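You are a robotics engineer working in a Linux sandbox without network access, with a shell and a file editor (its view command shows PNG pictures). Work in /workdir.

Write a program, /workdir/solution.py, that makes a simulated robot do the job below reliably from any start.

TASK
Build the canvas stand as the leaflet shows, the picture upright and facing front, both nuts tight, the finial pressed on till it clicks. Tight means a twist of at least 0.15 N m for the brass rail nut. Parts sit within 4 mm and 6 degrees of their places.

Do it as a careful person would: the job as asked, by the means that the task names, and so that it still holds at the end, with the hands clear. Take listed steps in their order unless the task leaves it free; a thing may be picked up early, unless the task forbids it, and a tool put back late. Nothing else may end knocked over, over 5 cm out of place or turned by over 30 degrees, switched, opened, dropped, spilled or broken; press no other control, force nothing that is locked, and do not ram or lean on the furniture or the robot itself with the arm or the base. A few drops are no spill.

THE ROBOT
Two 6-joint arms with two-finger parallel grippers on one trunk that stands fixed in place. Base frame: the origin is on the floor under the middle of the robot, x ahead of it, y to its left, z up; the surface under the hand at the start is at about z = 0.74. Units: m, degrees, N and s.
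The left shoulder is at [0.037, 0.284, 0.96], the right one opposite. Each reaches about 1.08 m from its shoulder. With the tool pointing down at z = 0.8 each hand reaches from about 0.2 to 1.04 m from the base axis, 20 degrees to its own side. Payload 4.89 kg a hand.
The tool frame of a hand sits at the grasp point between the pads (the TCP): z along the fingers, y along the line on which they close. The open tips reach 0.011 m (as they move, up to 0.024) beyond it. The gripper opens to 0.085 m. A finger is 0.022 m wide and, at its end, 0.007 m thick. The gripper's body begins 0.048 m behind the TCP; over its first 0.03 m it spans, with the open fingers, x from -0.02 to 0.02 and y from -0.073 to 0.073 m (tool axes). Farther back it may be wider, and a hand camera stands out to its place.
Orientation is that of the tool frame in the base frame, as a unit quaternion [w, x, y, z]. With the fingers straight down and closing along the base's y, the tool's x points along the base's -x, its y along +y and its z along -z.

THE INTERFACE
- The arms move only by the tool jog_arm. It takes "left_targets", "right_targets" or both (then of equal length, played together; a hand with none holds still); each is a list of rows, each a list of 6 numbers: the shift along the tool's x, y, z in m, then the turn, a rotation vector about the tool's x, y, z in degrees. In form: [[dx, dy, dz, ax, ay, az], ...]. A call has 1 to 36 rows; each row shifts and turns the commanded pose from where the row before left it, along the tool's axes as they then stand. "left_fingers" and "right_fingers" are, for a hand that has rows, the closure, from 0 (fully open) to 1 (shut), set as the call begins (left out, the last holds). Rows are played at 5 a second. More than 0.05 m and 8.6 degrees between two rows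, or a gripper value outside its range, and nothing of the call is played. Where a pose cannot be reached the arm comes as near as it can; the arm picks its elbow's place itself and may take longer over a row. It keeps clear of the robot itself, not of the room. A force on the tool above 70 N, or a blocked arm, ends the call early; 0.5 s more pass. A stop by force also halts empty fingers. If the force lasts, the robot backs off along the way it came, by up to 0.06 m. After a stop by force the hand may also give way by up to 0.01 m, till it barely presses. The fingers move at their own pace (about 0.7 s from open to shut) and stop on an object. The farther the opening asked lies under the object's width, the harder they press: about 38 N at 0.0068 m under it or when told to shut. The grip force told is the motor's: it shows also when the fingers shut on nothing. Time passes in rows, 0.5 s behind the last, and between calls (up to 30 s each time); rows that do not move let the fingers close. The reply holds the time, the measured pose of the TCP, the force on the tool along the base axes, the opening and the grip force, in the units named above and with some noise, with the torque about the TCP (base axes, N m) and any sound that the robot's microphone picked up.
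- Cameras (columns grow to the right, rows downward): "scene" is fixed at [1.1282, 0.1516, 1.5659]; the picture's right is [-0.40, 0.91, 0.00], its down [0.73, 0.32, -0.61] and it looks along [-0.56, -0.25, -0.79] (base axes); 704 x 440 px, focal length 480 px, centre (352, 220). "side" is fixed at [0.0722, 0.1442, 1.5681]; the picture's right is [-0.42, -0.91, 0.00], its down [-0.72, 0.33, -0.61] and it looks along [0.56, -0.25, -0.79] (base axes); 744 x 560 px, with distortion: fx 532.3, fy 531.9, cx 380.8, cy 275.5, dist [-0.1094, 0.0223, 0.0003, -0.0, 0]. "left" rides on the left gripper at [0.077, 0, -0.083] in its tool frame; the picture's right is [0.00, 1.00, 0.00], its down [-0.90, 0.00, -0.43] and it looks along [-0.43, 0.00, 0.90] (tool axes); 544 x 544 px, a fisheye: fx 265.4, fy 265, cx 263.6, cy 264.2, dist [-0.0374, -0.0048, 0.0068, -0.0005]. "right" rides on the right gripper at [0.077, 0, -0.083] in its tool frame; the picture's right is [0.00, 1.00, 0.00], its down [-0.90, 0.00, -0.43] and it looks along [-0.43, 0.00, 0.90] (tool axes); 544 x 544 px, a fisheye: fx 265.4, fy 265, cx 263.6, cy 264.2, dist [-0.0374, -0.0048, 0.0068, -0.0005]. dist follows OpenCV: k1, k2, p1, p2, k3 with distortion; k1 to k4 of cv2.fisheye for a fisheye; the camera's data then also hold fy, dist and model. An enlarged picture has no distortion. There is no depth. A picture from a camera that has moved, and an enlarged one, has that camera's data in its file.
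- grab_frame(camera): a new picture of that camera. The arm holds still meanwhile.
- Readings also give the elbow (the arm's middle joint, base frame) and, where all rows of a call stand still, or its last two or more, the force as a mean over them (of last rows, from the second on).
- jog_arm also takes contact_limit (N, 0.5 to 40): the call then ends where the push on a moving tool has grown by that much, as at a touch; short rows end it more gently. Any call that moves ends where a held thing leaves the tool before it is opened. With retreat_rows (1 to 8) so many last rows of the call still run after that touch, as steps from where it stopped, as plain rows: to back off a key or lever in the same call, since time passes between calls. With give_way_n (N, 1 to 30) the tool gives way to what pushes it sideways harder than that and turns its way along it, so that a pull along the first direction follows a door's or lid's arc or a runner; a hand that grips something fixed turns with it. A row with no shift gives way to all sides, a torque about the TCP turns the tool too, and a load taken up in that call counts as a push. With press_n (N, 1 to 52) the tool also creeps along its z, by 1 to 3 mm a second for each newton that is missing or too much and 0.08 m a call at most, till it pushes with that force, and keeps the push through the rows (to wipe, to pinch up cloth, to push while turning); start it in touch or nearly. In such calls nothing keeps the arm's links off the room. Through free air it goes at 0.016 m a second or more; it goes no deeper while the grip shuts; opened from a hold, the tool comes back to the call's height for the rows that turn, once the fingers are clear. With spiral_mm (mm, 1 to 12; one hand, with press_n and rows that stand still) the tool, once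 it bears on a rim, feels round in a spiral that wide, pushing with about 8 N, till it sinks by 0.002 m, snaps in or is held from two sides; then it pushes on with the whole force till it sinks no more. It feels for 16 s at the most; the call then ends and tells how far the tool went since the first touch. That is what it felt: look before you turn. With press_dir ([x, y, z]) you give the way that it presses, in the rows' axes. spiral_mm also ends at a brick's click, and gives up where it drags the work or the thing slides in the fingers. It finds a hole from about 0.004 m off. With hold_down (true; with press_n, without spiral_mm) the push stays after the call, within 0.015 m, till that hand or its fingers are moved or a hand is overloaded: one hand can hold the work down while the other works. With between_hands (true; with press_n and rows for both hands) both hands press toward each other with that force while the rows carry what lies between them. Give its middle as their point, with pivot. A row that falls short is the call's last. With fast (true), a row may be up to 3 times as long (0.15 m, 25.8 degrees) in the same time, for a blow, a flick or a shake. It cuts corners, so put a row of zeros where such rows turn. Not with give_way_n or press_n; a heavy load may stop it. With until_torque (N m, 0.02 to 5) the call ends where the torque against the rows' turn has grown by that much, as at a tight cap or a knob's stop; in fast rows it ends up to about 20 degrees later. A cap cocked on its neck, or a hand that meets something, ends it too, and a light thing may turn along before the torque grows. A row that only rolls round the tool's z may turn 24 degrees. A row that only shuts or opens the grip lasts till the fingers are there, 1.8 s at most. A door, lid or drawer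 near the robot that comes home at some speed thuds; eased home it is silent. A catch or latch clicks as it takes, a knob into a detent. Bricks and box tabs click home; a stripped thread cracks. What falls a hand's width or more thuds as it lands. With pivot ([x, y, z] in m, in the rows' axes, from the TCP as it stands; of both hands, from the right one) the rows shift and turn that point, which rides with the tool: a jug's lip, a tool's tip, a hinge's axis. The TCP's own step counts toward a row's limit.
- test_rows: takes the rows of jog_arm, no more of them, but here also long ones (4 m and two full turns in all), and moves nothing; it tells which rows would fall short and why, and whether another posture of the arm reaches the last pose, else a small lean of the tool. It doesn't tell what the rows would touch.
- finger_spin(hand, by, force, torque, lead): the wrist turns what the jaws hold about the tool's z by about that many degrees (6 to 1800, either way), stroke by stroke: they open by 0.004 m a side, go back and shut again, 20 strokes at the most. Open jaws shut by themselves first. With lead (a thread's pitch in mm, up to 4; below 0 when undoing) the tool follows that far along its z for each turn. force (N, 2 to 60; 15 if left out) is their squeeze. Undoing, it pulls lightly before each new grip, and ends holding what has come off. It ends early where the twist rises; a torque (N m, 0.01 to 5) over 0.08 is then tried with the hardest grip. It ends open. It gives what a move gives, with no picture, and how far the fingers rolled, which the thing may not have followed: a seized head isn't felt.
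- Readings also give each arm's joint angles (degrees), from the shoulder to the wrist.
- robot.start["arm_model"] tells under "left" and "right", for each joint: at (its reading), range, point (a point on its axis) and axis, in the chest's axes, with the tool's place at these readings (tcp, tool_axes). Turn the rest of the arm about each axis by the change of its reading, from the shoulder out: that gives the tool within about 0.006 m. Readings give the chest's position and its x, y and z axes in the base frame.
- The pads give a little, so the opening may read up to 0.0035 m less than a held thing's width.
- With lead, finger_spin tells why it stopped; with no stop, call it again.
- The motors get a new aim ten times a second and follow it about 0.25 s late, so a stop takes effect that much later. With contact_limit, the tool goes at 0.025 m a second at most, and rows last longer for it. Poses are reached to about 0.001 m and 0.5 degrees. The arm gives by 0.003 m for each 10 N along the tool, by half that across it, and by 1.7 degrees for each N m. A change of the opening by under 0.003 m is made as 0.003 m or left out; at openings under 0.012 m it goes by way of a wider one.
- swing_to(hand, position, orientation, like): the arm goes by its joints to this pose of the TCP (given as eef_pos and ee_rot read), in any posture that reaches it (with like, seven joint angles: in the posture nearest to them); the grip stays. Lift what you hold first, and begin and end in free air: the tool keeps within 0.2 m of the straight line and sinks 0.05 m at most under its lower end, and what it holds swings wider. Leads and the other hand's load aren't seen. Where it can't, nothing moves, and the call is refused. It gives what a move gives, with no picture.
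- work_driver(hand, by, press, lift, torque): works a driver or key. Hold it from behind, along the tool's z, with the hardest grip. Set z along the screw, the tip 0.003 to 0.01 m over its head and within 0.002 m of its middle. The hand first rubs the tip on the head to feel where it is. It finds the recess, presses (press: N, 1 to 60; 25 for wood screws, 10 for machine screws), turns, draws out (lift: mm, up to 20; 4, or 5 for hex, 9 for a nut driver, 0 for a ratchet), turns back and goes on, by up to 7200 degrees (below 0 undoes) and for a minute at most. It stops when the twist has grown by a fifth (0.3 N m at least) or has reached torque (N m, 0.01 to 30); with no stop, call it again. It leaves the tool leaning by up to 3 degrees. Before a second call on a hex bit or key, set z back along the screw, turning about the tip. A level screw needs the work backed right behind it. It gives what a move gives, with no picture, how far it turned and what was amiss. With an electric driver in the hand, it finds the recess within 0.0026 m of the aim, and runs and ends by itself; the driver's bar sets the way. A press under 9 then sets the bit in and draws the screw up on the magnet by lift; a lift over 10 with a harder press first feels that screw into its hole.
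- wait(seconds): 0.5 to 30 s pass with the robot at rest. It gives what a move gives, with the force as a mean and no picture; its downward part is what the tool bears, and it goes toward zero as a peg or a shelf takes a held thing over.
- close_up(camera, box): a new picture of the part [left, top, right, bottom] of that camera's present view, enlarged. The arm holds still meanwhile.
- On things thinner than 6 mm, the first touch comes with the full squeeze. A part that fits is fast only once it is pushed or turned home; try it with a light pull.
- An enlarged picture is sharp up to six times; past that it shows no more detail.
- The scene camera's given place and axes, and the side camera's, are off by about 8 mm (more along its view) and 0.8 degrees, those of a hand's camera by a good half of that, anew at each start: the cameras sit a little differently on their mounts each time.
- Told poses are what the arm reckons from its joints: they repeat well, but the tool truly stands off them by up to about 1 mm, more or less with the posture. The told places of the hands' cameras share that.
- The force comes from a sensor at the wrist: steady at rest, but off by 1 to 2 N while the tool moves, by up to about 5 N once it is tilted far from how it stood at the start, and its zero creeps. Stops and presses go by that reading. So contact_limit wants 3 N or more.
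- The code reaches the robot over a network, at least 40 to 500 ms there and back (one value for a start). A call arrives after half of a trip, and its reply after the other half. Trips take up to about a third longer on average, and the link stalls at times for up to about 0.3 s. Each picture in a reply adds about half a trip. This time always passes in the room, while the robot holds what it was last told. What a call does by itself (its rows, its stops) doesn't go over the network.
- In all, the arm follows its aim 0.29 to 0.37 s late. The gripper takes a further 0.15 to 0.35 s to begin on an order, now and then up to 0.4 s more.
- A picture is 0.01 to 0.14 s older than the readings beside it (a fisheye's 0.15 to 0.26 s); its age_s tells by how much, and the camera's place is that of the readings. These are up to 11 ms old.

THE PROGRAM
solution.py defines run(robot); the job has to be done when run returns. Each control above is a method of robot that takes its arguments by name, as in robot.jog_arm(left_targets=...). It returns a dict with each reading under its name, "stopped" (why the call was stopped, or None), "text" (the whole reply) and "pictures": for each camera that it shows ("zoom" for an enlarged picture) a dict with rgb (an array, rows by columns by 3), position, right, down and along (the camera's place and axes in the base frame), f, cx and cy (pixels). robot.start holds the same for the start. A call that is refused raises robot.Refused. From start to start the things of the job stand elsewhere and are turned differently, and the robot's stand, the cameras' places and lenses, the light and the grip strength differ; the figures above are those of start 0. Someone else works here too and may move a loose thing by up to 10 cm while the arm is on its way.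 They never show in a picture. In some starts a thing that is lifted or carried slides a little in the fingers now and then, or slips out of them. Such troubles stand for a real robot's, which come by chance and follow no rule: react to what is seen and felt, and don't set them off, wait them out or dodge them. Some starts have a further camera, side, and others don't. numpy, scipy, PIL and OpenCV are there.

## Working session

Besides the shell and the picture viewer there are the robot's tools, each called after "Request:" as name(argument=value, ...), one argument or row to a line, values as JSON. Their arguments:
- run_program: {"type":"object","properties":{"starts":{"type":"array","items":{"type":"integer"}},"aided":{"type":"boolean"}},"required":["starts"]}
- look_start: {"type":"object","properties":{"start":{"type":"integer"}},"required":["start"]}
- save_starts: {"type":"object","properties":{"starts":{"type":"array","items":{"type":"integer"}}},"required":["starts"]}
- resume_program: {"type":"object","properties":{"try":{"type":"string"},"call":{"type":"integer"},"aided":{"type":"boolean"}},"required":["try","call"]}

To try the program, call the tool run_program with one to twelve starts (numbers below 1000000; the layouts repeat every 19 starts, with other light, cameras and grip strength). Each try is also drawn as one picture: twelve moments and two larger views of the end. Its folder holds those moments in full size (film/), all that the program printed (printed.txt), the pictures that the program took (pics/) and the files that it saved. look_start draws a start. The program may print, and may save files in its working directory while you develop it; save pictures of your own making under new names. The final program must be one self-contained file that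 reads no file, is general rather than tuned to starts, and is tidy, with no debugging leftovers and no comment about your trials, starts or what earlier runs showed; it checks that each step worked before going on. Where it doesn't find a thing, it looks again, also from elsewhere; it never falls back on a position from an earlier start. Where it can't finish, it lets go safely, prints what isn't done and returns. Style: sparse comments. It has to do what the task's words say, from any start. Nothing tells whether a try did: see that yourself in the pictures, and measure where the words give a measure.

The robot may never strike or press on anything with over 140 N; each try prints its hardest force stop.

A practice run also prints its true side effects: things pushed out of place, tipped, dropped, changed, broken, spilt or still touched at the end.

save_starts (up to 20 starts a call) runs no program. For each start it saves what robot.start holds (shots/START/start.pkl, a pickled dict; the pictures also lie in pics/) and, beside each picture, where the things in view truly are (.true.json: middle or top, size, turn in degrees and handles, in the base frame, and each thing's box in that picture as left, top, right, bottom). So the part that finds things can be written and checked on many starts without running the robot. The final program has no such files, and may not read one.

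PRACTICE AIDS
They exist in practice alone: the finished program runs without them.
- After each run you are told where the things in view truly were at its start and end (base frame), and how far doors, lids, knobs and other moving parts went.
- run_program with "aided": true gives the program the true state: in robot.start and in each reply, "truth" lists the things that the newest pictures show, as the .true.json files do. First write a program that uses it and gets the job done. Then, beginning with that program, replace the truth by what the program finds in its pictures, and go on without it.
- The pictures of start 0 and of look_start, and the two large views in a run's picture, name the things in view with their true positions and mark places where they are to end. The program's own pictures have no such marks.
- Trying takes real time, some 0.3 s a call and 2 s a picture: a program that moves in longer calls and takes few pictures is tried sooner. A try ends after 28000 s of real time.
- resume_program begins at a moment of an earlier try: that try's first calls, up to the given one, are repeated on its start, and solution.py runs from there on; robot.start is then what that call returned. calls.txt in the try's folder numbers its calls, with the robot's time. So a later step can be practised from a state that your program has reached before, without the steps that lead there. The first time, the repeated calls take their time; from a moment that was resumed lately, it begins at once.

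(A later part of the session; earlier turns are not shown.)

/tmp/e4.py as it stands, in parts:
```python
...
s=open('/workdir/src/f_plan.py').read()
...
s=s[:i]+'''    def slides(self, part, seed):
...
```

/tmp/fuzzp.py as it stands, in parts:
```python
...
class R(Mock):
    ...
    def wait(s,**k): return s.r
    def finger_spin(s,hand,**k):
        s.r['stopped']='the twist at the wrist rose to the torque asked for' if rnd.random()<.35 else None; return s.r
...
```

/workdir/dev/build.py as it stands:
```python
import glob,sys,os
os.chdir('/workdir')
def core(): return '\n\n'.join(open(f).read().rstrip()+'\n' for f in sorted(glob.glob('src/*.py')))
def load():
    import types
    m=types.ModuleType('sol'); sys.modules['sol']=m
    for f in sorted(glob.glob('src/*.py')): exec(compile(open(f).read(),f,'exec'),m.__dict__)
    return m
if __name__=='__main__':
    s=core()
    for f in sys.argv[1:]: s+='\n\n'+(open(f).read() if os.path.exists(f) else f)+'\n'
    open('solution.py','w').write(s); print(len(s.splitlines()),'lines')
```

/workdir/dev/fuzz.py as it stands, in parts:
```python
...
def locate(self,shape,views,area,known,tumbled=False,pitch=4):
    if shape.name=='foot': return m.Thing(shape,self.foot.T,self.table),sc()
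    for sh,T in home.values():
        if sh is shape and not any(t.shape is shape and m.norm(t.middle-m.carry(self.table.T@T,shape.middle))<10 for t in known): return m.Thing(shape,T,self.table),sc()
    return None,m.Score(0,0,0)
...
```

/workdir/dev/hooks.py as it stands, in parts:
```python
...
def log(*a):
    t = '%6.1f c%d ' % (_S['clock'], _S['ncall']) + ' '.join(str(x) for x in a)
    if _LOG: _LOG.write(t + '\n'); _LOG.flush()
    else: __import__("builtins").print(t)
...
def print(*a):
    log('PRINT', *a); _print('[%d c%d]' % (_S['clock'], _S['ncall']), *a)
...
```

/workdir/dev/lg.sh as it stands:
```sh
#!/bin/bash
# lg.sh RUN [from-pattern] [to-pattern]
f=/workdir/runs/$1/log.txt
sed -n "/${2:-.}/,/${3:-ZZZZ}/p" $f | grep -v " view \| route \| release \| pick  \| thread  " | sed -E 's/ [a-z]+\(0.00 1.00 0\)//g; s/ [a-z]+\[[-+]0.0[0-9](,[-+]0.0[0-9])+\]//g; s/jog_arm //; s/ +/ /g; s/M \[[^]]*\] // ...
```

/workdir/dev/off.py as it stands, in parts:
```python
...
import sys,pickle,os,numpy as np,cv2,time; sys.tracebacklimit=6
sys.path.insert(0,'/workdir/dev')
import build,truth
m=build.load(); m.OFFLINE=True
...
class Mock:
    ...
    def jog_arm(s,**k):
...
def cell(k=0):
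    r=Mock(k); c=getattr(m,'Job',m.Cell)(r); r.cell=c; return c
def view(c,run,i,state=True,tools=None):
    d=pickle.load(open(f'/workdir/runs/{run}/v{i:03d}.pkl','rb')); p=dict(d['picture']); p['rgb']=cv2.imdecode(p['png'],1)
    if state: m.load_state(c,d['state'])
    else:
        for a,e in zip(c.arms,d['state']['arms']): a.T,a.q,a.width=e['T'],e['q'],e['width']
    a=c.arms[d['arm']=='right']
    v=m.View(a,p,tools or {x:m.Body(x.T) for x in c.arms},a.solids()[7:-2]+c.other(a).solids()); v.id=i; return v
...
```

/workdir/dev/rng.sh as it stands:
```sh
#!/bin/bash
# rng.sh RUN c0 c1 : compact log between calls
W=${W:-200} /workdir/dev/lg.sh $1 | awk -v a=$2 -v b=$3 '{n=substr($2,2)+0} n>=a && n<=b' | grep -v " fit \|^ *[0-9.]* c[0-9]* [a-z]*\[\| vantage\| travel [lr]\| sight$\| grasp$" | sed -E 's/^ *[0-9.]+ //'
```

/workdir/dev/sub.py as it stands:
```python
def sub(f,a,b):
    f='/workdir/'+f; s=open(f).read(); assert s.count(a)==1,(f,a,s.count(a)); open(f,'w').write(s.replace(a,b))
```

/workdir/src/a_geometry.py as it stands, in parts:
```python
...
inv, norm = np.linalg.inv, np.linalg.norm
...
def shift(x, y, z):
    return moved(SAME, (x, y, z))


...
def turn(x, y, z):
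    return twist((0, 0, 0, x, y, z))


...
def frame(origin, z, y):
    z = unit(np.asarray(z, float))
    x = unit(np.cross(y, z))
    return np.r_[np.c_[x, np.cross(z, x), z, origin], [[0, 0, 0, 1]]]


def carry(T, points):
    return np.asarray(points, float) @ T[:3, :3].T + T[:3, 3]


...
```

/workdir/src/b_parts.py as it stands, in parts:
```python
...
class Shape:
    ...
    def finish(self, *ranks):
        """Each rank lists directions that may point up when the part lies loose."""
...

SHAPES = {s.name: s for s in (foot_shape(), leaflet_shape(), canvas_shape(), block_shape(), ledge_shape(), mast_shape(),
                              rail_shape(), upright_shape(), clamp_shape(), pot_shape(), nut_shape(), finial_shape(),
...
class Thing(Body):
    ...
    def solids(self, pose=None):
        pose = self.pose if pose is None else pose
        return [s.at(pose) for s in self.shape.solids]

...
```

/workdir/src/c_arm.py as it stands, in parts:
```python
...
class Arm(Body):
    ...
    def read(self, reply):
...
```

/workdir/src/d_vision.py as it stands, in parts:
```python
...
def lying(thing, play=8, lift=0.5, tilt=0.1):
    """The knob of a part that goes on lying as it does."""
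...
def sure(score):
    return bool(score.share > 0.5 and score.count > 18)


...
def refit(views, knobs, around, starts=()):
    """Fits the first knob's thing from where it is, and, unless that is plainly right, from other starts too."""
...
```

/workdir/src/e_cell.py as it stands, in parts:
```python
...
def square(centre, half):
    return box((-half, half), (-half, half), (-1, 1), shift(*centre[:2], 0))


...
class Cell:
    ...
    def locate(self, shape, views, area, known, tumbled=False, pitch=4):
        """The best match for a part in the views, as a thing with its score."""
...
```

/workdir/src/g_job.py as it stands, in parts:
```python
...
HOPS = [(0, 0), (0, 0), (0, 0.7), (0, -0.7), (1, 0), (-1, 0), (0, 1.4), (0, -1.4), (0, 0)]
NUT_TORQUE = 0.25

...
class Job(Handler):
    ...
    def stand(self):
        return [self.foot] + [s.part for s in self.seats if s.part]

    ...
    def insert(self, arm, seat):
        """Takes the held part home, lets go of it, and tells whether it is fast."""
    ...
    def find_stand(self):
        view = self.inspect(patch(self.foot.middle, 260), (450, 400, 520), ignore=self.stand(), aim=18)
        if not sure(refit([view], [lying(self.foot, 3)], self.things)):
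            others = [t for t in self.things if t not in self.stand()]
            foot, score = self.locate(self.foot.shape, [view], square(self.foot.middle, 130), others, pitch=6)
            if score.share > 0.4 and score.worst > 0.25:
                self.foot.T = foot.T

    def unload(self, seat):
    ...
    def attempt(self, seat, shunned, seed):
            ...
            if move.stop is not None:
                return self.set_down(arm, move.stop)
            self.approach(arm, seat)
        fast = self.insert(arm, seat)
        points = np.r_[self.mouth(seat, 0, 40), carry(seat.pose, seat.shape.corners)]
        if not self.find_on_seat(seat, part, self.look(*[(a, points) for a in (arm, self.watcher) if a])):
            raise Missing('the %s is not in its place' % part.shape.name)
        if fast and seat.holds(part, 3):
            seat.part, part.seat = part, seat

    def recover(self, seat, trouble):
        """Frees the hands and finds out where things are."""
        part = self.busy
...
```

```bash
cd /workdir && cat > /tmp/t3.py <<'E'
import sys; sys.path.insert(0,'/workdir/dev')
from sub import sub
B,C,D,E,F,G=['src/%s.py'%n for n in 'b_parts c_arm d_vision e_cell f_plan g_job'.split()]
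sub(G,'''        if not sure(refit([view], [lying(self.foot, 3)], self.things)):
            others = [t for t in self.things if t not in self.stand()]
            foot, score = self.locate(self.foot.shape, [view], square(self.foot.middle, 130), others, pitch=6)
            if score.share > 0.4 and score.worst > 0.25:
                self.foot.T = foot.T
''','''        others = [t for t in self.things if t not in self.stand()]
        likely = self.locate(self.foot.shape, [view], square(self.foot.middle, 130), others, pitch=6)[0]
        refit([view], [lying(self.foot, 3)], self.things, [likely.T] if likely else [])
''')
E
python3 /tmp/t3.py; grep -h "find_stand" -B4 runs/02*/log.txt | grep "refit\|locate" | cut -c1-150 | tail -20; cat > /tmp/fs.py <<'E'
import sys; sys.path.insert(0,'/workdir/dev')
from off import *
import re,glob
for run in sys.argv[1:]:
    L=open(f'/workdir/runs/{run}/log.txt').read()
    for vid in re.findall(r'refit \d+ views \[(\d+)\] foot',L)[:2]:
        for d in ((0,0,0),(8,-7,4),(-60,40,-12)):
            c=cell(3); m.log=lambda *a:None; v=view(c,run,int(vid)); c.foot.T=m.shift(d[0],d[1],0)@c.foot.T@m.turn(0,0,d[2]); c.inspect=lambda *a,**k:v
            m.log=lambda *a:print('   ',*a) if a[0] in('refit','locate') else None
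            c.find_stand(); print(run,vid,d,len(c.stand()),c.foot.T[:3,3],np.degrees(np.arctan2(*c.foot.T[1::-1,0])).round(1))
E
python3 /tmp/fs.py 025_start165 024_start144 | tail -40
```

```text
 714.1 c260 refit 193 views [95] foot(0.88 0.87 319) by [-0.  -0.1 -0.  -0.   0.  -0. ] 0.0s
 714.1 c261 refit 194 views [96] foot(0.88 0.87 317) by [ 0.  0. -0. -0.  0. -0.] 0.0s
 914.0 c304 refit 168 views [121] foot(0.79 0.80 163) by [ 0.2  0.6 -0.8 -0.   0.   0.1] 0.0s
1145.8 c343 refit 205 views [140] foot(0.84 0.82 179) by [ 0.1  0.2  0.2 -0.   0.  -0. ] 0.0s
1344.9 c377 refit 231 views [157] foot(0.74 0.70 173) by [-0.3 -1.3  0.1  0.   0.   0. ] 0.0s
 804.9 c332 refit 163 views [116] foot(0.79 0.77 163) by [ 0.3 -0.3 -0.3  0.   0.1  0.1] 0.0s
1006.9 c331 refit 162 views [120] foot(0.69 0.69 125) by [ 0.4  0.6  0.4 -0.   0.   0. ] 0.1s
1425.9 c432 refit 223 views [164] foot(0.62 0.56 112) by [-6.3 -2.9 -0.  -0.   0.  -1.6] 0.1s
1492.9 c451 refit 229 views [173] foot(0.76 0.75 183) by [-0.4  0.  -0.2 -0.  -0.  -0.6] 0.0s
1566.7 c470 refit 242 views [182] foot(0.86 0.86 188) by [ 0.5  0.4  0.3  0.  -0.   0. ] 0.0s
1631.4 c488 refit 252 views [191] foot(0.85 0.86 184) by [ 0.2 -0.2  0.  -0.  -0.   0. ] 0.0s
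1778.0 c528 refit 275 views [210] foot(0.82 0.79 171) by [-0.2  0.1 -0.1  0.   0.   0. ] 0.0s
1087.3 c390 refit 189 views [134] foot(0.78 0.79 142) by [-0.2 -0.9 -0.1  0.  -0.   0. ] 0.0s
1174.6 c427 refit 202 views [153] foot(0.77 0.70 151) by [-0.2 -1.8  0.6  0.   0.1  0.1] 0.0s
 870.3 c331 refit 172 views [117] foot(0.33 0.34 61) by [ 0.  0.  0. -0.  0.  0.] 0.1s
 870.3 c331 locate foot [117] (0.38 0.18 174) [657.9   4.2 766.4] [-1.0, 0.06, -0.0] [ 0. -0.  1.] 0.8s
 944.7 c355 refit 180 views [123] foot(0.34 0.32 61) by [ 0.  0.  0. -0.  0.  0.] 0.1s
 944.7 c355 locate foot [123] (0.37 0.13 169) [660.3   6.1 766. ] [-1.0, 0.04, 0.0] [ 0. -0.  1.] 0.8s
 997.5 c376 refit 187 views [129] foot(0.31 0.30 56) by [ 0.  0.  0. -0.  0.  0.] 0.1s
 997.5 c376 locate foot [129] (0.28 0.20 131) [650.4   5.9 766.2] [-0.98, 0.2, -0.0] [ 0. -0.  1.] 0.9s
    locate foot [117] (0.38 0.18 174) [657.9   4.2 766.4] [-1.0, 0.06, -0.0] [ 0. -0.  1.] 1.1s
    refit 0 views [117] foot(0.69 0.66 125) by [ 5.6  7.2  0.2 -0.1 -0.1 -4.6] 0.1s
025_start165 117 (0, 0, 0) 8 [658.8   4.6   0.1] 176.5
    locate foot [117] (0.39 0.17 179) [657.9   4.2 766.3] [-1.0, 0.06, -0.0] [ 0. -0.  1.] 1.0s
    refit 1 views [117] foot(0.69 0.66 125) by [-2.3 14.1  0.2 -0.1 -0.1 -8.5] 0.1s
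025_start165 117 (8, -7, 4) 8 [658.9   4.6   0. ] 176.5
    locate foot [117] (0.37 0.18 172) [657.9   4.2 766.4] [-1.0, 0.06, -0.0] [ 0. -0.  1.] 1.0s
    refit 2 views [117] foot(0.51 0.49 93) by [ 47.7 -29.8   0.3  -0.1  -0.1  -8.4] 0.1s
025_start165 117 (-60, 40, -12) 8 [640.9   7.7   0.1] 160.7
    locate foot [123] (0.37 0.13 169) [660.3   6.1 766. ] [-1.0, 0.04, 0.0] [ 0. -0.  1.] 1.1s
    refit 3 views [123] foot(0.69 0.66 125) by [ 5.9  6.9  0.1 -0.1 -0.1 -4.6] 0.1s
025_start165 123 (0, 0, 0) 8 [659.    4.4  -0.1] 176.5
    locate foot [123] (0.28 0.21 128) [650.5   4.8 766.2] [-0.98, 0.22, -0.0] [ 0. -0.  1.] 1.1s
    refit 4 views [123] foot(0.50 0.49 91) by [ 0.  0.  0.  0. -0.  0.] 0.1s
025_start165 123 (8, -7, 4) 8 [661.1  -9.5  -0.2] -175.0
    locate foot [123] (0.28 0.23 130) [650.4   4.8 766.2] [-0.98, 0.22, -0.0] [ 0. -0.  1.] 1.0s
    refit 5 views [123] foot(0.47 0.46 86) by [ 0.  0.  0. -0.  0. -0.] 0.1s
025_start165 123 (-60, 40, -12) 8 [593.1  37.5  -0.2] 169.0
    locate foot [153] (0.33 0.14 155) [ 670.1 -111.3  767.7] [-0.99, -0.13, 0.0] [ 0. -0.  1.] 1.0s
    refit 6 views [153] foot(0.77 0.70 151) by [-0.2 -1.8  0.6  0.   0.1  0.1] 0.0s
024_start144 153 (0, 0, 0) 9 [ 664.1 -111.8    0.2] -178.1
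    locate foot [153] (0.31 0.19 144) [ 661.6 -110.7  768. ] [-1.0, -0.01, -0.0] [ 0. -0.  1.] 1.0s
    refit 7 views [153] foot(0.81 0.73 159) by [-8.   5.3  0.5  0.   0.1 -3.8] 0.0s
024_start144 153 (8, -7, 4) 9 [ 664.3 -111.7    0.1] -178.0
    locate foot [153] (0.36 0.31 170) [ 659.4 -109.9  767.6] [-1.0, -0.04, -0.0] [ 0. -0.  1.] 0.8s
    refit 8 views [153] foot(0.42 0.39 82) by [ 0.  0.  0. -0.  0.  0.] 0.1s
024_start144 153 (-60, 40, -12) 9 [604.4 -70.   -0.4] 169.8
```

```bash
cd /workdir && cat > /tmp/t4.py <<'E'
import sys; sys.path.insert(0,'/workdir/dev')
from sub import sub
B,C,D,E,F,G=['src/%s.py'%n for n in 'b_parts c_arm d_vision e_cell f_plan g_job'.split()]
sub(G,'''        likely = self.locate(self.foot.shape, [view], square(self.foot.middle, 130), others, pitch=6)[0]
        refit([view], [lying(self.foot, 3)], self.things, [likely.T] if likely else [])
''','''        whole = Thing(merged(self.stand()), self.foot.T, self.table)
        likely = self.locate(whole.shape, [view], square(whole.middle, 130), others, pitch=6)[0]
        refit([view], [lying(whole, 3)], others, [likely.T] if likely else [])
        self.foot.T = whole.T
''')
sub(B,'''SHAPES = {''','''def merged(things):
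    """One shape for the things together, in the first one's frame."""
    s = Shape('stand')
    for thing in things:
        T, edges = inv(things[0].pose) @ thing.pose, thing.shape.edges
        axes = edges[:, 3:12].reshape(-1, 3) @ T[:3, :3].T
        s.edges += list(np.c_[carry(T, edges[:, :3]), axes.reshape(-1, 9), edges[:, 12]])
        s.solids += thing.solids(T)
    return s.finish([Z])


SHAPES = {''')
E
python3 /tmp/t4.py; sed -i 's/\[:2\]:/[:1]:/' /tmp/fs.py; python3 /tmp/fs.py 025_start165 024_start144 $(grep -l "find_stand" runs/02[1-3]*/log.txt | cut -d/ -f2) 2>&1 | tail -90 | cut -c1-150
```

```text
    locate stand [123] (0.80 0.67 541) [ 624.5 -127.5  858.3] [-1.0, -0.09, 0.0] [-0.  0.  1.] 2.1s
    refit 18 views [123] stand(0.80 0.78 541) by [-0.6 -0.   1.3  0.5  0.1  0.3] 0.0s
022_start111 123 (0, 0, 0) 8 [ 624.4 -125.7    1.4] -175.0
    locate stand [123] (0.80 0.67 541) [ 624.5 -127.5  858.3] [-1.0, -0.09, 0.0] [-0.  0.  1.] 2.2s
    refit 19 views [123] stand(0.80 0.78 542) by [-8.6  7.   1.2  0.5  0.1 -3.6] 0.1s
022_start111 123 (8, -7, 4) 8 [ 624.4 -125.8    1.4] -175.0
    locate stand [123] (0.80 0.67 541) [ 624.5 -127.5  858.3] [-1.0, -0.09, 0.0] [-0.  0.  1.] 1.9s
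    refit 20 views [123] stand(0.80 0.79 544) by [ 59.4 -39.9   1.4   0.5   0.1  12.3] 0.1s
022_start111 123 (-60, 40, -12) 8 [ 624.4 -125.7    1.6] -175.0
    locate stand [74] (0.88 0.85 485) [ 651.3 -157.7  854.5] [-1.0, 0.09, -0.0] [0. 0. 1.] 1.3s
    refit 21 views [74] stand(0.88 0.87 485) by [-0.7  0.4 -0.  -0.  -0.1 -0.2] 0.0s
022_start115 74 (0, 0, 0) 2 [ 651.7 -157.7   -0.2] 174.7
    locate stand [74] (0.88 0.85 486) [ 651.3 -157.7  854.5] [-1.0, 0.09, -0.0] [0. 0. 1.] 1.3s
    refit 22 views [74] stand(0.88 0.87 485) by [-8.8  7.4 -0.1 -0.  -0.1 -4.1] 0.1s
022_start115 74 (8, -7, 4) 2 [ 651.7 -157.7   -0.2] 174.7
    locate stand [74] (0.88 0.85 486) [ 651.3 -157.7  854.5] [-1.0, 0.09, -0.0] [0. 0. 1.] 1.0s
    refit 23 views [74] stand(0.88 0.87 484) by [ 59.2 -39.6   0.1  -0.1  -0.1  11.8] 0.1s
022_start115 74 (-60, 40, -12) 2 [ 651.7 -157.7   -0.1] 174.7
    locate stand [181] (0.88 0.81 660) [ 559.2 -132.6  898.3] [-1.0, -0.05, -0.0] [-0.  0.  1.] 2.2s
    refit 24 views [181] stand(0.87 0.85 658) by [-0.9 -0.1  0.3 -0.  -0.1  0. ] 0.0s
022_start129 181 (0, 0, 0) 10 [ 559.7 -132.7    0.7] -176.9
    locate stand [181] (0.88 0.80 659) [ 559.2 -132.6  898.3] [-1.0, -0.05, -0.0] [0. 0. 1.] 2.1s
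    refit 25 views [181] stand(0.87 0.85 657) by [-8.9  6.9  0.2 -0.  -0.1 -4. ] 0.1s
022_start129 181 (8, -7, 4) 10 [ 559.7 -132.7    0.6] -176.9
    locate stand [181] (0.88 0.81 660) [ 559.2 -132.6  898.3] [-1.0, -0.05, -0.0] [0. 0. 1.] 2.1s
    refit 26 views [181] stand(0.88 0.85 662) by [ 59.1 -40.    0.3  -0.1  -0.1  12. ] 0.1s
022_start129 181 (-60, 40, -12) 10 [ 559.7 -132.6    0.7] -177.0
    locate stand [128] (0.84 0.79 568) [ 542.5 -130.9  854.8] [-1.0, 0.04, 0.0] [-0.  0.  1.] 1.7s
    refit 27 views [128] stand(0.84 0.82 570) by [-1.2 -0.4  1.1  0.1  0.1 -0.3] 0.0s
023_start116 128 (0, 0, 0) 5 [ 542.1 -130.6    0.2] 177.6
    locate stand [128] (0.84 0.79 568) [ 542.5 -130.9  854.8] [-1.0, 0.04, 0.0] [-0.  0.  1.] 1.6s
    refit 28 views [128] stand(0.84 0.82 571) by [-9.3  6.6  1.1  0.1  0.1 -4.2] 0.1s
023_start116 128 (8, -7, 4) 5 [ 542.1 -130.6    0.2] 177.6
    locate stand [128] (0.84 0.79 568) [ 542.5 -130.9  854.8] [-1.0, 0.04, 0.0] [-0.  0.  1.] 1.4s
    refit 29 views [128] stand(0.84 0.82 570) by [ 58.8 -40.4   1.1   0.1   0.2  11.7] 0.1s
023_start116 128 (-60, 40, -12) 5 [ 542.1 -130.6    0.1] 177.6
    locate stand [114] (0.79 0.68 602) [ 555.5 -177.4  857.5] [-1.0, 0.03, -0.0] [-0.  0.  1.] 2.2s
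    refit 30 views [114] stand(0.77 0.73 587) by [-0.  -0.3  0.4  0.2 -0.   0.3] 0.1s
023_start119 114 (0, 0, 0) 9 [ 555.7 -176.8    0.6] 178.2
    locate stand [114] (0.79 0.69 603) [ 555.4 -177.4  857.5] [-1.0, 0.03, -0.0] [-0.  0.  1.] 2.3s
    refit 31 views [114] stand(0.77 0.72 586) by [-8.   6.7  0.4  0.2 -0.  -3.7] 0.1s
023_start119 114 (8, -7, 4) 9 [ 555.7 -176.8    0.6] 178.3
    locate stand [114] (0.79 0.68 601) [ 555.5 -177.4  857.5] [-1.0, 0.03, -0.0] [-0.  0.  1.] 1.9s
    refit 32 views [114] stand(0.78 0.75 595) by [ 59.9 -40.2   0.4   0.2  -0.   12.3] 0.1s
023_start119 114 (-60, 40, -12) 9 [ 555.6 -176.8    0.7] 178.2
    locate stand [94] (0.86 0.82 576) [580.2 -77.2 853.5] [-0.99, -0.12, 0.0] [ 0. -0.  1.] 1.4s
    refit 33 views [94] stand(0.86 0.86 580) by [-0.5 -1.2 -1.7  0.4  0.2 -0. ] 0.0s
023_start122 94 (0, 0, 0) 5 [579.5 -76.   -1.7] -173.3
    locate stand [94] (0.86 0.82 576) [580.2 -77.3 853.5] [-0.99, -0.12, 0.0] [ 0. -0.  1.] 1.5s
    refit 34 views [94] stand(0.86 0.86 581) by [-8.5  5.8 -1.7  0.4  0.2 -4. ] 0.1s
023_start122 94 (8, -7, 4) 5 [579.5 -76.   -1.7] -173.3
    locate stand [94] (0.86 0.82 575) [580.2 -77.3 853.5] [-0.99, -0.12, 0.0] [ 0. -0.  1.] 1.4s
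    refit 35 views [94] stand(0.86 0.86 579) by [ 59.4 -41.1  -1.7   0.5   0.1  12. ] 0.1s
023_start122 94 (-60, 40, -12) 5 [579.5 -76.   -1.7] -173.4
    locate stand [121] (0.84 0.80 482) [ 610.1 -128.   854.9] [-1.0, 0.06, -0.01] [0. 0. 1.] 1.7s
    refit 36 views [121] stand(0.81 0.75 465) by [-0.8  1.   0.1 -0.3 -0.4 -0.1] 0.0s
023_start123 121 (0, 0, 0) 6 [ 611.7 -129.1    0.7] 176.6
    locate stand [121] (0.84 0.81 484) [ 610.1 -128.   854.9] [-1.0, 0.06, -0.01] [0. 0. 1.] 1.7s
    refit 37 views [121] stand(0.81 0.76 466) by [-8.8  8.   0.1 -0.3 -0.5 -4.1] 0.1s
023_start123 121 (8, -7, 4) 6 [ 611.7 -129.     0.7] 176.7
    locate stand [121] (0.84 0.81 484) [ 610.1 -128.   854.9] [-1.0, 0.06, -0.01] [0. 0. 1.] 1.7s
    refit 38 views [121] stand(0.81 0.75 462) by [ 59.2 -39.    0.1  -0.4  -0.3  11.9] 0.1s
023_start123 121 (-60, 40, -12) 6 [ 611.6 -129.1    0.7] 176.6
    locate stand [116] (0.85 0.82 485) [ 700.2 -119.8  854.1] [-1.0, -0.01, 0.0] [0. 0. 1.] 1.9s
    refit 39 views [116] stand(0.83 0.82 472) by [ 0.3  0.6 -0.6 -0.3  0.1  0.5] 0.1s
023_start124 116 (0, 0, 0) 6 [ 699.9 -120.8   -0.4] -179.4
    locate stand [116] (0.85 0.82 485) [ 700.2 -119.8  854.1] [-1.0, -0.01, 0.0] [0. 0. 1.] 1.9s
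    refit 40 views [116] stand(0.82 0.80 466) by [-7.8  7.6 -0.6 -0.3  0.1 -3.5] 0.1s
023_start124 116 (8, -7, 4) 6 [ 699.9 -120.8   -0.4] -179.4
    locate stand [116] (0.85 0.82 485) [ 700.2 -119.8  854.1] [-1.0, -0.01, 0.0] [0. 0. 1.] 1.6s
    refit 41 views [116] stand(0.83 0.83 476) by [ 60.2 -39.4  -0.6  -0.3   0.2  12.5] 0.1s
023_start124 116 (-60, 40, -12) 6 [ 699.8 -120.8   -0.4] -179.4
    locate stand [120] (0.78 0.71 500) [ 663.5 -111.5  858.1] [-1.0, -0.03, -0.0] [ 0. -0.  1.] 1.9s
    refit 42 views [120] stand(0.77 0.76 495) by [ 0.   0.5  1.  -0.1 -0.2 -0.1] 0.1s
023_start125 120 (0, 0, 0) 8 [ 664.1 -111.8    0.7] -178.4
    locate stand [120] (0.78 0.71 500) [ 663.5 -111.5  858.1] [-1.0, -0.03, -0.0] [ 0. -0.  1.] 1.8s
    refit 43 views [120] stand(0.77 0.76 493) by [-8.   7.5  1.  -0.1 -0.2 -4.1] 0.1s
023_start125 120 (8, -7, 4) 8 [ 664.1 -111.7    0.7] -178.4
    locate stand [120] (0.78 0.71 500) [ 663.5 -111.5  858.1] [-1.0, -0.03, -0.0] [ 0. -0.  1.] 1.8s
    refit 44 views [120] stand(0.77 0.76 493) by [ 60.  -39.5   0.9  -0.1  -0.1  11.8] 0.1s
023_start125 120 (-60, 40, -12) 8 [ 664.  -111.8    0.6] -178.5
    locate stand [134] (0.85 0.82 559) [629.  -10.4 857.7] [1.0, 0.04, -0.01] [-0.  0.  1.] 2.1s
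    refit 45 views [134] stand(0.84 0.85 551) by [ 0.2 -0.1  0.6 -0.2  0.4  0.4] 0.0s
023_start128 134 (0, 0, 0) 8 [627.6 -11.2   0.7] 2.5
    locate stand [134] (0.85 0.82 558) [629.  -10.4 857.7] [1.0, 0.04, -0.01] [-0.  0.  1.] 1.9s
    refit 46 views [134] stand(0.85 0.85 559) by [-7.7  6.9  0.6 -0.2  0.4 -3.6] 0.1s
023_start128 134 (8, -7, 4) 8 [627.6 -11.2   0.7] 2.6
    locate stand [134] (0.85 0.82 559) [629.  -10.4 857.7] [1.0, 0.04, -0.01] [-0.  0.  1.] 1.9s
    refit 47 views [134] stand(0.82 0.82 536) by [ 60.1 -40.1   0.5  -0.1   0.4  12.3] 0.1s
023_start128 134 (-60, 40, -12) 8 [627.6 -11.1   0.7] 2.4
```

```bash
cd /workdir && cat > solution.py <<'E'
import numpy as np
def run(robot):
    for _ in range(4):
        r = robot.finger_spin(hand='right', by=900, force=15, torque=0.2, lead=1)
        print(r['stopped'], [l for l in r['text'].split('\n') if 'rolled' in l or 'twist' in l])
        if r['stopped']: break
    q = r['right_ee_rot']; w, x, y, z = q
    ax = np.array([2*(x*z+w*y), 2*(y*z-w*x), 1-2*(x*x+y*y)])
    def tq(r): return round(float(np.dot(r['right_wrist_torque'], ax)), 3)
    print('open', [tq(robot.wait(seconds=0.5)) for _ in range(3)])
    r = robot.jog_arm(right_targets=[[0]*6]*8, right_fingers=1.0)
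    print('shut', tq(r), r['right_gripper_width'], r['right_grasp_force'])
    out = []
    for k in range(16):
        r = robot.jog_arm(right_targets=[[0,0,0,0,0,-0.7],[0]*6,[0]*6])
        out.append((round(r['right_joint angles'][-1],1), tq(r)))
    print(out)
    robot.jog_arm(right_targets=[[0]*6]*3, right_fingers=0.5)
E
grep -n "finger_spin" runs/025_start165/calls.txt | head -3 | cut -c1-150; sed -n '301,304p' runs/025_start165/calls.txt | cut -c1-150
```

```text
303:303 692.8 s finger_spin
304:304 758.0 s finger_spin
305:305 804.9 s finger_spin
301 626.0 s jog_arm
302 628.6 s jog_arm
303 692.8 s finger_spin
304 758.0 s finger_spin
```

Request:
resume_program(
  try="025_start165",
  call=304,
)

```text
start 165: the program ran to its end; ended at 836 s after 22 calls; force stops 0; side effects: none; picture: runs/026_start165/film.png
truly, at the start (base frame, m): easel foot middle [0.653, 0.001, 0.767], turned -179.0 degrees; easel upright middle [0.809, 0.041, 0.747], turned 178.0 degrees; ledge peg middle [0.939, 0.153, 0.758], turned -149.0 degrees; easel upright middle [0.85, -0.005, 0.747], turned -180.0 degrees; ledge peg middle [0.514, 0.012, 0.758], turned -106.0 degrees; canvas ledge middle [0.455, -0.01, 0.751], turned -90.0 degrees; easel top rail middle [0.962, 0.003, 0.747], turned -102.0 degrees; easel mast middle [0.891, -0.017, 0.746], turned -180.0 degrees; little sunset canvas middle [0.356, -0.083, 0.838], turned 83.0 degrees; canvas clamp middle [0.504, 0.149, 0.752], turned 80.0 degrees; blue dipper pot middle [0.365, 0.079, 0.765], turned -26.0 degrees; brass rail nut middle [0.691, 0.128, 0.747], turned 109.0 degrees; brass rail nut middle [0.611, 0.157, 0.747], turned 88.0 degrees; mast finial middle [0.431, 0.126, 0.752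], turned -86.0 degrees; leaflet middle [0.65, -0.241, 0.873], turned -180.0 degrees; leaflet middle [0.605, -0.439, 0.873], turned 0.0 degrees
truly, at the end (base frame, m): easel foot middle [0.653, 0.0, 0.767], turned -179.0 degrees; easel upright middle [0.736, -0.045, 0.865], turned -180.0 degrees; ledge peg middle [0.735, -0.028, 0.814], turned 174.0 degrees; easel upright middle [0.572, -0.048, 0.865], turned -179.0 degrees; ledge peg middle [0.571, -0.031, 0.814], turned 25.0 degrees; canvas ledge middle [0.654, -0.027, 0.833], turned -179.0 degrees; easel top rail middle [0.654, -0.064, 0.951], turned 1.0 degrees; easel mast middle [0.891, -0.017, 0.746], turned -180.0 degrees; little sunset canvas middle [0.356, -0.083, 0.838], turned 83.0 degrees; canvas clamp middle [0.504, 0.149, 0.752], turned 80.0 degrees; blue dipper pot middle [0.365, 0.079, 0.765], turned -26.0 degrees; brass rail nut middle [0.691, 0.128, 0.747], turned 109.0 degrees; brass rail nut middle [0.736, -0.064, 0.965], turned -165.0 degrees; mast finial middle [0.431, 0.126, 0.752], turned -86.0 degrees; leaflet middle [0.65, -0.241, 0.873], turned -180.0 degrees; red tape gun middle [1.09, -0.014, 0.769], turned -90.0 degrees
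the twist at the wrist rose to the torque asked for ['fingers rolled: 381.0', 'stopped: the twist at the wrist rose to the torque asked for']
open [0.003, 0.009, 0.011]
shut -0.001 0.0249 36.0
[(-14.5, 0.25), (-14.8, 0.192), (-15.5, 0.235), (-16.1, 0.288), (-16.7, 0.277), (-17.5, 0.296), (-18.3, 0.275), (-18.9, 0.271), (-19.5, 0.253), (-20.4, 0.219), (-21.1, 0.243), (-21.7, 0.279), (-22.6, 0.226), (-23.3, 0.218), (-24.1, 0.192), (-24.8, 0.218)]
```

```bash
cd /workdir && cat > /tmp/t5.py <<'E'
import sys; sys.path.insert(0,'/workdir/dev')
from sub import sub
B,C,D,E,F,G=['src/%s.py'%n for n in 'b_parts c_arm d_vision e_cell f_plan g_job'.split()]
sub(G,'NUT_TORQUE = 0.25','NUT_TORQUE = 0.2')
sub(G,'''            seat.part, part.seat = part, seat
''','''            seat.part, part.seat = part, seat
            if seat.shape.name == 'nut':  # tightening may turn the whole stand
                self.find_stand()
''')
E
python3 /tmp/t5.py; python3 dev/build.py dev/hooks.py; W=200 dev/rng.sh 025_start162 262 292;  grep -h " measure True" runs/025_start170/log.txt | sed -E 's/seat->part.*foot/foot/' | awk '{printf "%s %s %s %s | ", $2,$6,$7,$8}' | cut -c1-2000; grep MARK runs/025_start170/log.txt | awk '{printf "%s:%s ",$5,$2}'
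```

```text
2332 lines
c262 refit 131 views [93] mast(0.78 0.01 29) by [ 0.2 0. -0.5 0.1 -0.1 -0. ]
c263 l 10 d [34.7 0.8 31.6] {'lim': 5} -> [496.5 10.9 775.5] F [ 0.5 -2.2 -0.5] w 22.0/21 
c264 l 16 d [11.5 -0.4 10.5] {'lim': 3.5} -> [496.8 10.9 766.3] F [ 0.6 -2. 1.2] w 22.0/21 row 12 TOUCH
c265 l 1 d [0 0 0] {'left_fingers': 0.64} -> [496.8 10.9 766.3] F [ 0.6 -1.9 0.4] w 30.0/0 
c266 l 7 d [ -0. 0. -70.] -> [503.2 61.1 815.3] F [ 1. -2.2 -0.1] w 30.0/0 
c266 set_down
c266 plan rail left cost 1.1 w 28 at [ 2.4 0. 28.2] z [-0.1 -0.5 -0.9] cam [-0.1 -0.9 0.5] skew 0 stop False
c267 l 1 d [0 0 0] {'left_fingers': 0.57} -> [503.2 61. 815.2] F [ 0.8 -2.3 0. ] w 36.0/0 
c268 l 26 d [-222.6 76.2 12.6] -> [875.9 -40. 828.9] F [ 0.2 -1.5 0.7] w 36.0/0 
c269 refit 132 views [94] rail(0.28 0.17 30) by [ 0. 0. 0. 0. 0. -0.]
c269 refit 133 views [94] rail(0.92 0.96 100) by [13.3 -7.6 0.4 0. 0. -3.7]
c270 r 16 d [ 47.2 -461.2 -358.1] -> [ 529.5 -584.9 1244. ] F [ 0.9 0.1 -0.7] w 14.4/0 
c271 l 11 d [ 4.5 -15.8 45.3] {'lim': 8} -> [883.9 -67.2 796. ] F [-0.3 -1.3 0.5] w 36.0/0 left hand out of reach, approached as far as the arm can: row 10 (row 10: joint 3 at its end (1 is at 
c272 refit 134 views [95] rail(0.90 0.93 83) by [ 0.1 -0.1 -0.2 -0. 0. -0. ]
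c273 l 9 d [-0. -2.8 32.1] {'lim': 5} -> [881.6 -75.2 780.4] F [-0.1 -1.4 0.3] w 36.0/0 left hand out of reach, approached as far as the arm can: row 6 (row 6: joint 3 at its end (1 is at the s
c274 l 1 d [0 0 0] {'left_fingers': 0.57} -> [881.6 -75.1 780.4] F [-0.2 -1.3 0.5] w 36.0/0 
c275 l 5 d [ 0.6 -3.7 -55.5] -> [889. -48.4 828.4] F [ 0.1 -1.9 -0.3] w 36.0/0 
c275 !! grasp Missing the fingers did not get the rail
c275 PRINT Setback: the fingers did not get the rail
c275 unload
c276 l 8 d [ -55. 18.4 -201.9] -> [885.9 95.4 978.6] F [ 0.1 -2. 0.4] w 36.0/0 
c277 l 4 d [-1.8 2. 0. ] -> [883.8 96.4 977.9] F [ 0.3 -1.8 -0.6] w 36.0/0 
c279 l 6 d [54.9 37.2 -3.8] -> [ 864.7 40.8 1010.5] F [-0.3 -0.9 -0.5] w 36.0/0 
c280 refit 135 views [96, 97] rail(0.46 0.44 76) by [ 0. 0. 0. 0. -0. 0.]
c280 refit 136 views [96, 97] rail(0.48 0.51 63) by [0. 0. 0. 0. 0. 0.]
c280 refit 137 views [96, 97] rail(0.45 0.20 100) by [-0. 0. -0. 0. -0. 0.]
c280 refit 138 views [96, 97] rail(0.44 0.44 58) by [ 0. 0. 0. 0. 0. -0.]
c280 refit 139 views [96, 97] rail(0.44 0.44 58) by [ 0. 0. 0. -0. -0. 0.]
c280 locate rail [96, 97] (0.91 0.79 261) [882.2 -85.9 747.3] [-0.22, -0.97, 0.0] [0. 0. 1.]
c281 r 19 d [-376.5 303.8 439.2] -> [ 898.1 -171.1 923.9] F [0.1 0.5 0.2] w 14.4/0 
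c282 refit 140 views [96, 97, 98] rail(0.42 0.42 93) by [0. 0. 0. 0. 0. 0.]
c282 refit 141 views [96, 97, 98] rail(0.43 0.43 94) by [0. 0. 0. 0. 0. 0.]
c282 refit 142 views [96, 97, 98] rail(0.46 0.08 186) by [ 0. 0. 0. 0. -0. 0.]
c282 refit 143 views [96, 97, 98] rail(0.44 0.45 96) by [ 0. 0. 0. -0. -0. -0.]
c282 refit 144 views [96, 97, 98] rail(0.44 0.45 96) by [ 0. 0. 0. 0. 0. -0.]
c282 refit 145 views [96, 97, 98] rail(0.55 0.20 225) by [-1.6 -6.7 0.6 0. -0. 0. ]
c282 locate rail [96, 97, 98] (0.94 0.85 410) [882.1 -85.9 747.3] [-0.22, -0.97, 0.0] [0. 0. 1.]
c282 refind
c282 recover
c282 plan rail left cost 2.7 w 28 at [34.1 0. 26.7] z [-0.2 -0.7 -0.7] cam [-0.2 -0.7 0.7] skew 0 stop False
c283 l 1 d [0 0 0] {'left_fingers': 0.57} -> [ 865.1 40.9 1010.4] F [-0.7 -1.3 -0.4] w 36.0/0 
c284 l 7 d [-49.1 -40.6 188.5] -> [901.1 -3.4 817.1] F [ 0.4 -1.6 0.6] w 36.0/0 
c285 refit 148 views [99] rail(0.90 0.86 95) by [ 0.3 -0.2 -0.2 0. -0. 0. ]
c286 l 10 d [ 0. -0.4 42.9] {'lim': 8} -> [894.6 -34.3 785.7] F [ 0.5 -2. 0.3] w 36.0/0 
c287 refit 149 views [100] rail(0.90 0.89 94) by [ 0.4 0.1 0.1 -0. -0. -0. ]
c288 l 7 d [-0.1 0. 27.2] {'lim': 5} -> [890.8 -52.7 766.5] F [ 0.9 -1.6 0.4] w 36.0/0 
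c289 l 1 d [0 0 0] {'left_fingers': 0.75} -> [891. -52.5 766.6] F [ 0.6 -1.6 0.9] w 28.1/17 
c290 l 5 d [ 38.7 -0.1 -39.1] -> [890.7 -52.2 821.6] F [ 0.7 -1.7 -0.9] w 28.1/18 
c291 r 18 d [ 400.3 -251.6 -451.5] -> [ 531. -586. 1244.] F [ 1.1 0.5 -0.6] w 14.4/0 
c292 l 36 d [125.8 127.8 -97.7] -> [782.3 -49.7 961.1] F [-1.9 0. -1.2] w 28.1/18 
c52 [662.3 -15.2 -0. | c55 [662.6 -15.3 -0.1] | c58 [662.7 -15.6 0.2] | c64 [662.4 -15.3 0.2] | c69 [662.3 -14.3 -0. | c87 [662.9 -13.7 0.2] | c90 [662.8 -14. 0. | c93 [662.9 -14.2 0. | c98 [662.9 -14.3 -0.3] | c129 [662.6 -14.7 -0.3] | c132 [662.8 -14.6 0.4] | c135 [662.6 -14.8 0.2] | c140 [662.6 -15.1 0.2] | c212 [663.4 -15.4 -0.5] | c215 [663.2 -15.4 -0.1] | c218 [663.1 -15.3 0.2] | c223 [662.5 -15.9 0.4] | c241 [662.6 -15.7 -0.2] | c244 [662.4 -16. -0. | c247 [662.3 -16. 0.1] | c252 [662.6 -16.2 0.2] | c258 [662.4 -16.5 0.5] | c291 [662.2 -16. 0.3] | c294 [662.5 -16. 0.4] | c297 [662.4 -16.3 0.5] | c302 [662.5 -16.4 0.5] | c334 [663.2 -16.6 0.2] | c337 [663.2 -17. 0.4] | c340 [663.5 -17.1 0.4] | c364 [660.1 -18.8 -0. | c367 [660.3 -19.2 -0.2] | c370 [660.2 -19.3 -0.2] | c407 [659.6 -19.6 0.2] | c410 [659.4 -19.8 -0. | c413 [659.5 -19.9 0.1] | c419 [659.8 -19.7 0.1] | c424 [659.6 -19.5 0.1] | c430 [659.6 -19.7 0. | c435 [659.7 -19. 0.2] | c456 [660.5 -19.4 0.6] | c459 [660.3 -18.5 0.5] | c462 [659.7 -18.9 0.2] | c467 [660.5 -18.7 0.2] | c484 [660.6 -18.9 0. | c487 [660.4 -19.3 -0.1] | c490 [660.2 -19.7 -0.1] | c495 [660.2 -20.1 -0.5] | c500 [660.2 -20.2 0.5] | c517 [660.2 -19.7 -0. | c520 [659.9 -19.7 0.1] | c523 [660. -19.6 0. | c528 [659.7 -19.7 0.1] | c546 [660.3 -18.9 0.1] | c549 [660.4 -18.9 0.3] | c552 [660.3 -18.9 0.2] | 
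0:c38 1:c73 2:c102 3:c144 4:c227 5:c262 6:c306 7:c350 8:c380 9:c439 10:c471 11:c504 12:c532 13:c559 
```

```bash
cd /workdir && sed -i "s/if shape.name=='foot': return/if shape.name in('foot','stand'): return/" dev/fuzz.py && timeout 500 python3 dev/fuzz.py 5 3 0.05 2>&1 | tail -12 | cut -c1-150; python3 dev/build.py dev/hooks.py; rm -rf /tmp/src_026; cp -r src /tmp/src_026; df -h /workdir | tail -1; du -sh runs
```

```text
   [345 c134] Setback: the fingers did not get the rail
  done rail 1s
  done nut 4s
  done nut 9s
  done mast 2s
  done canvas 1s
   [613 c244] Setback: the fingers did not get the clamp
  done clamp 2s
  done pot 2s
   [728 c294] Setback: the fingers did not get the finial
  done finial 7s
   [785 c316] The canvas stand is built.
2332 lines
/dev/vda        252G   13G   70G  15% /
11G	runs
```

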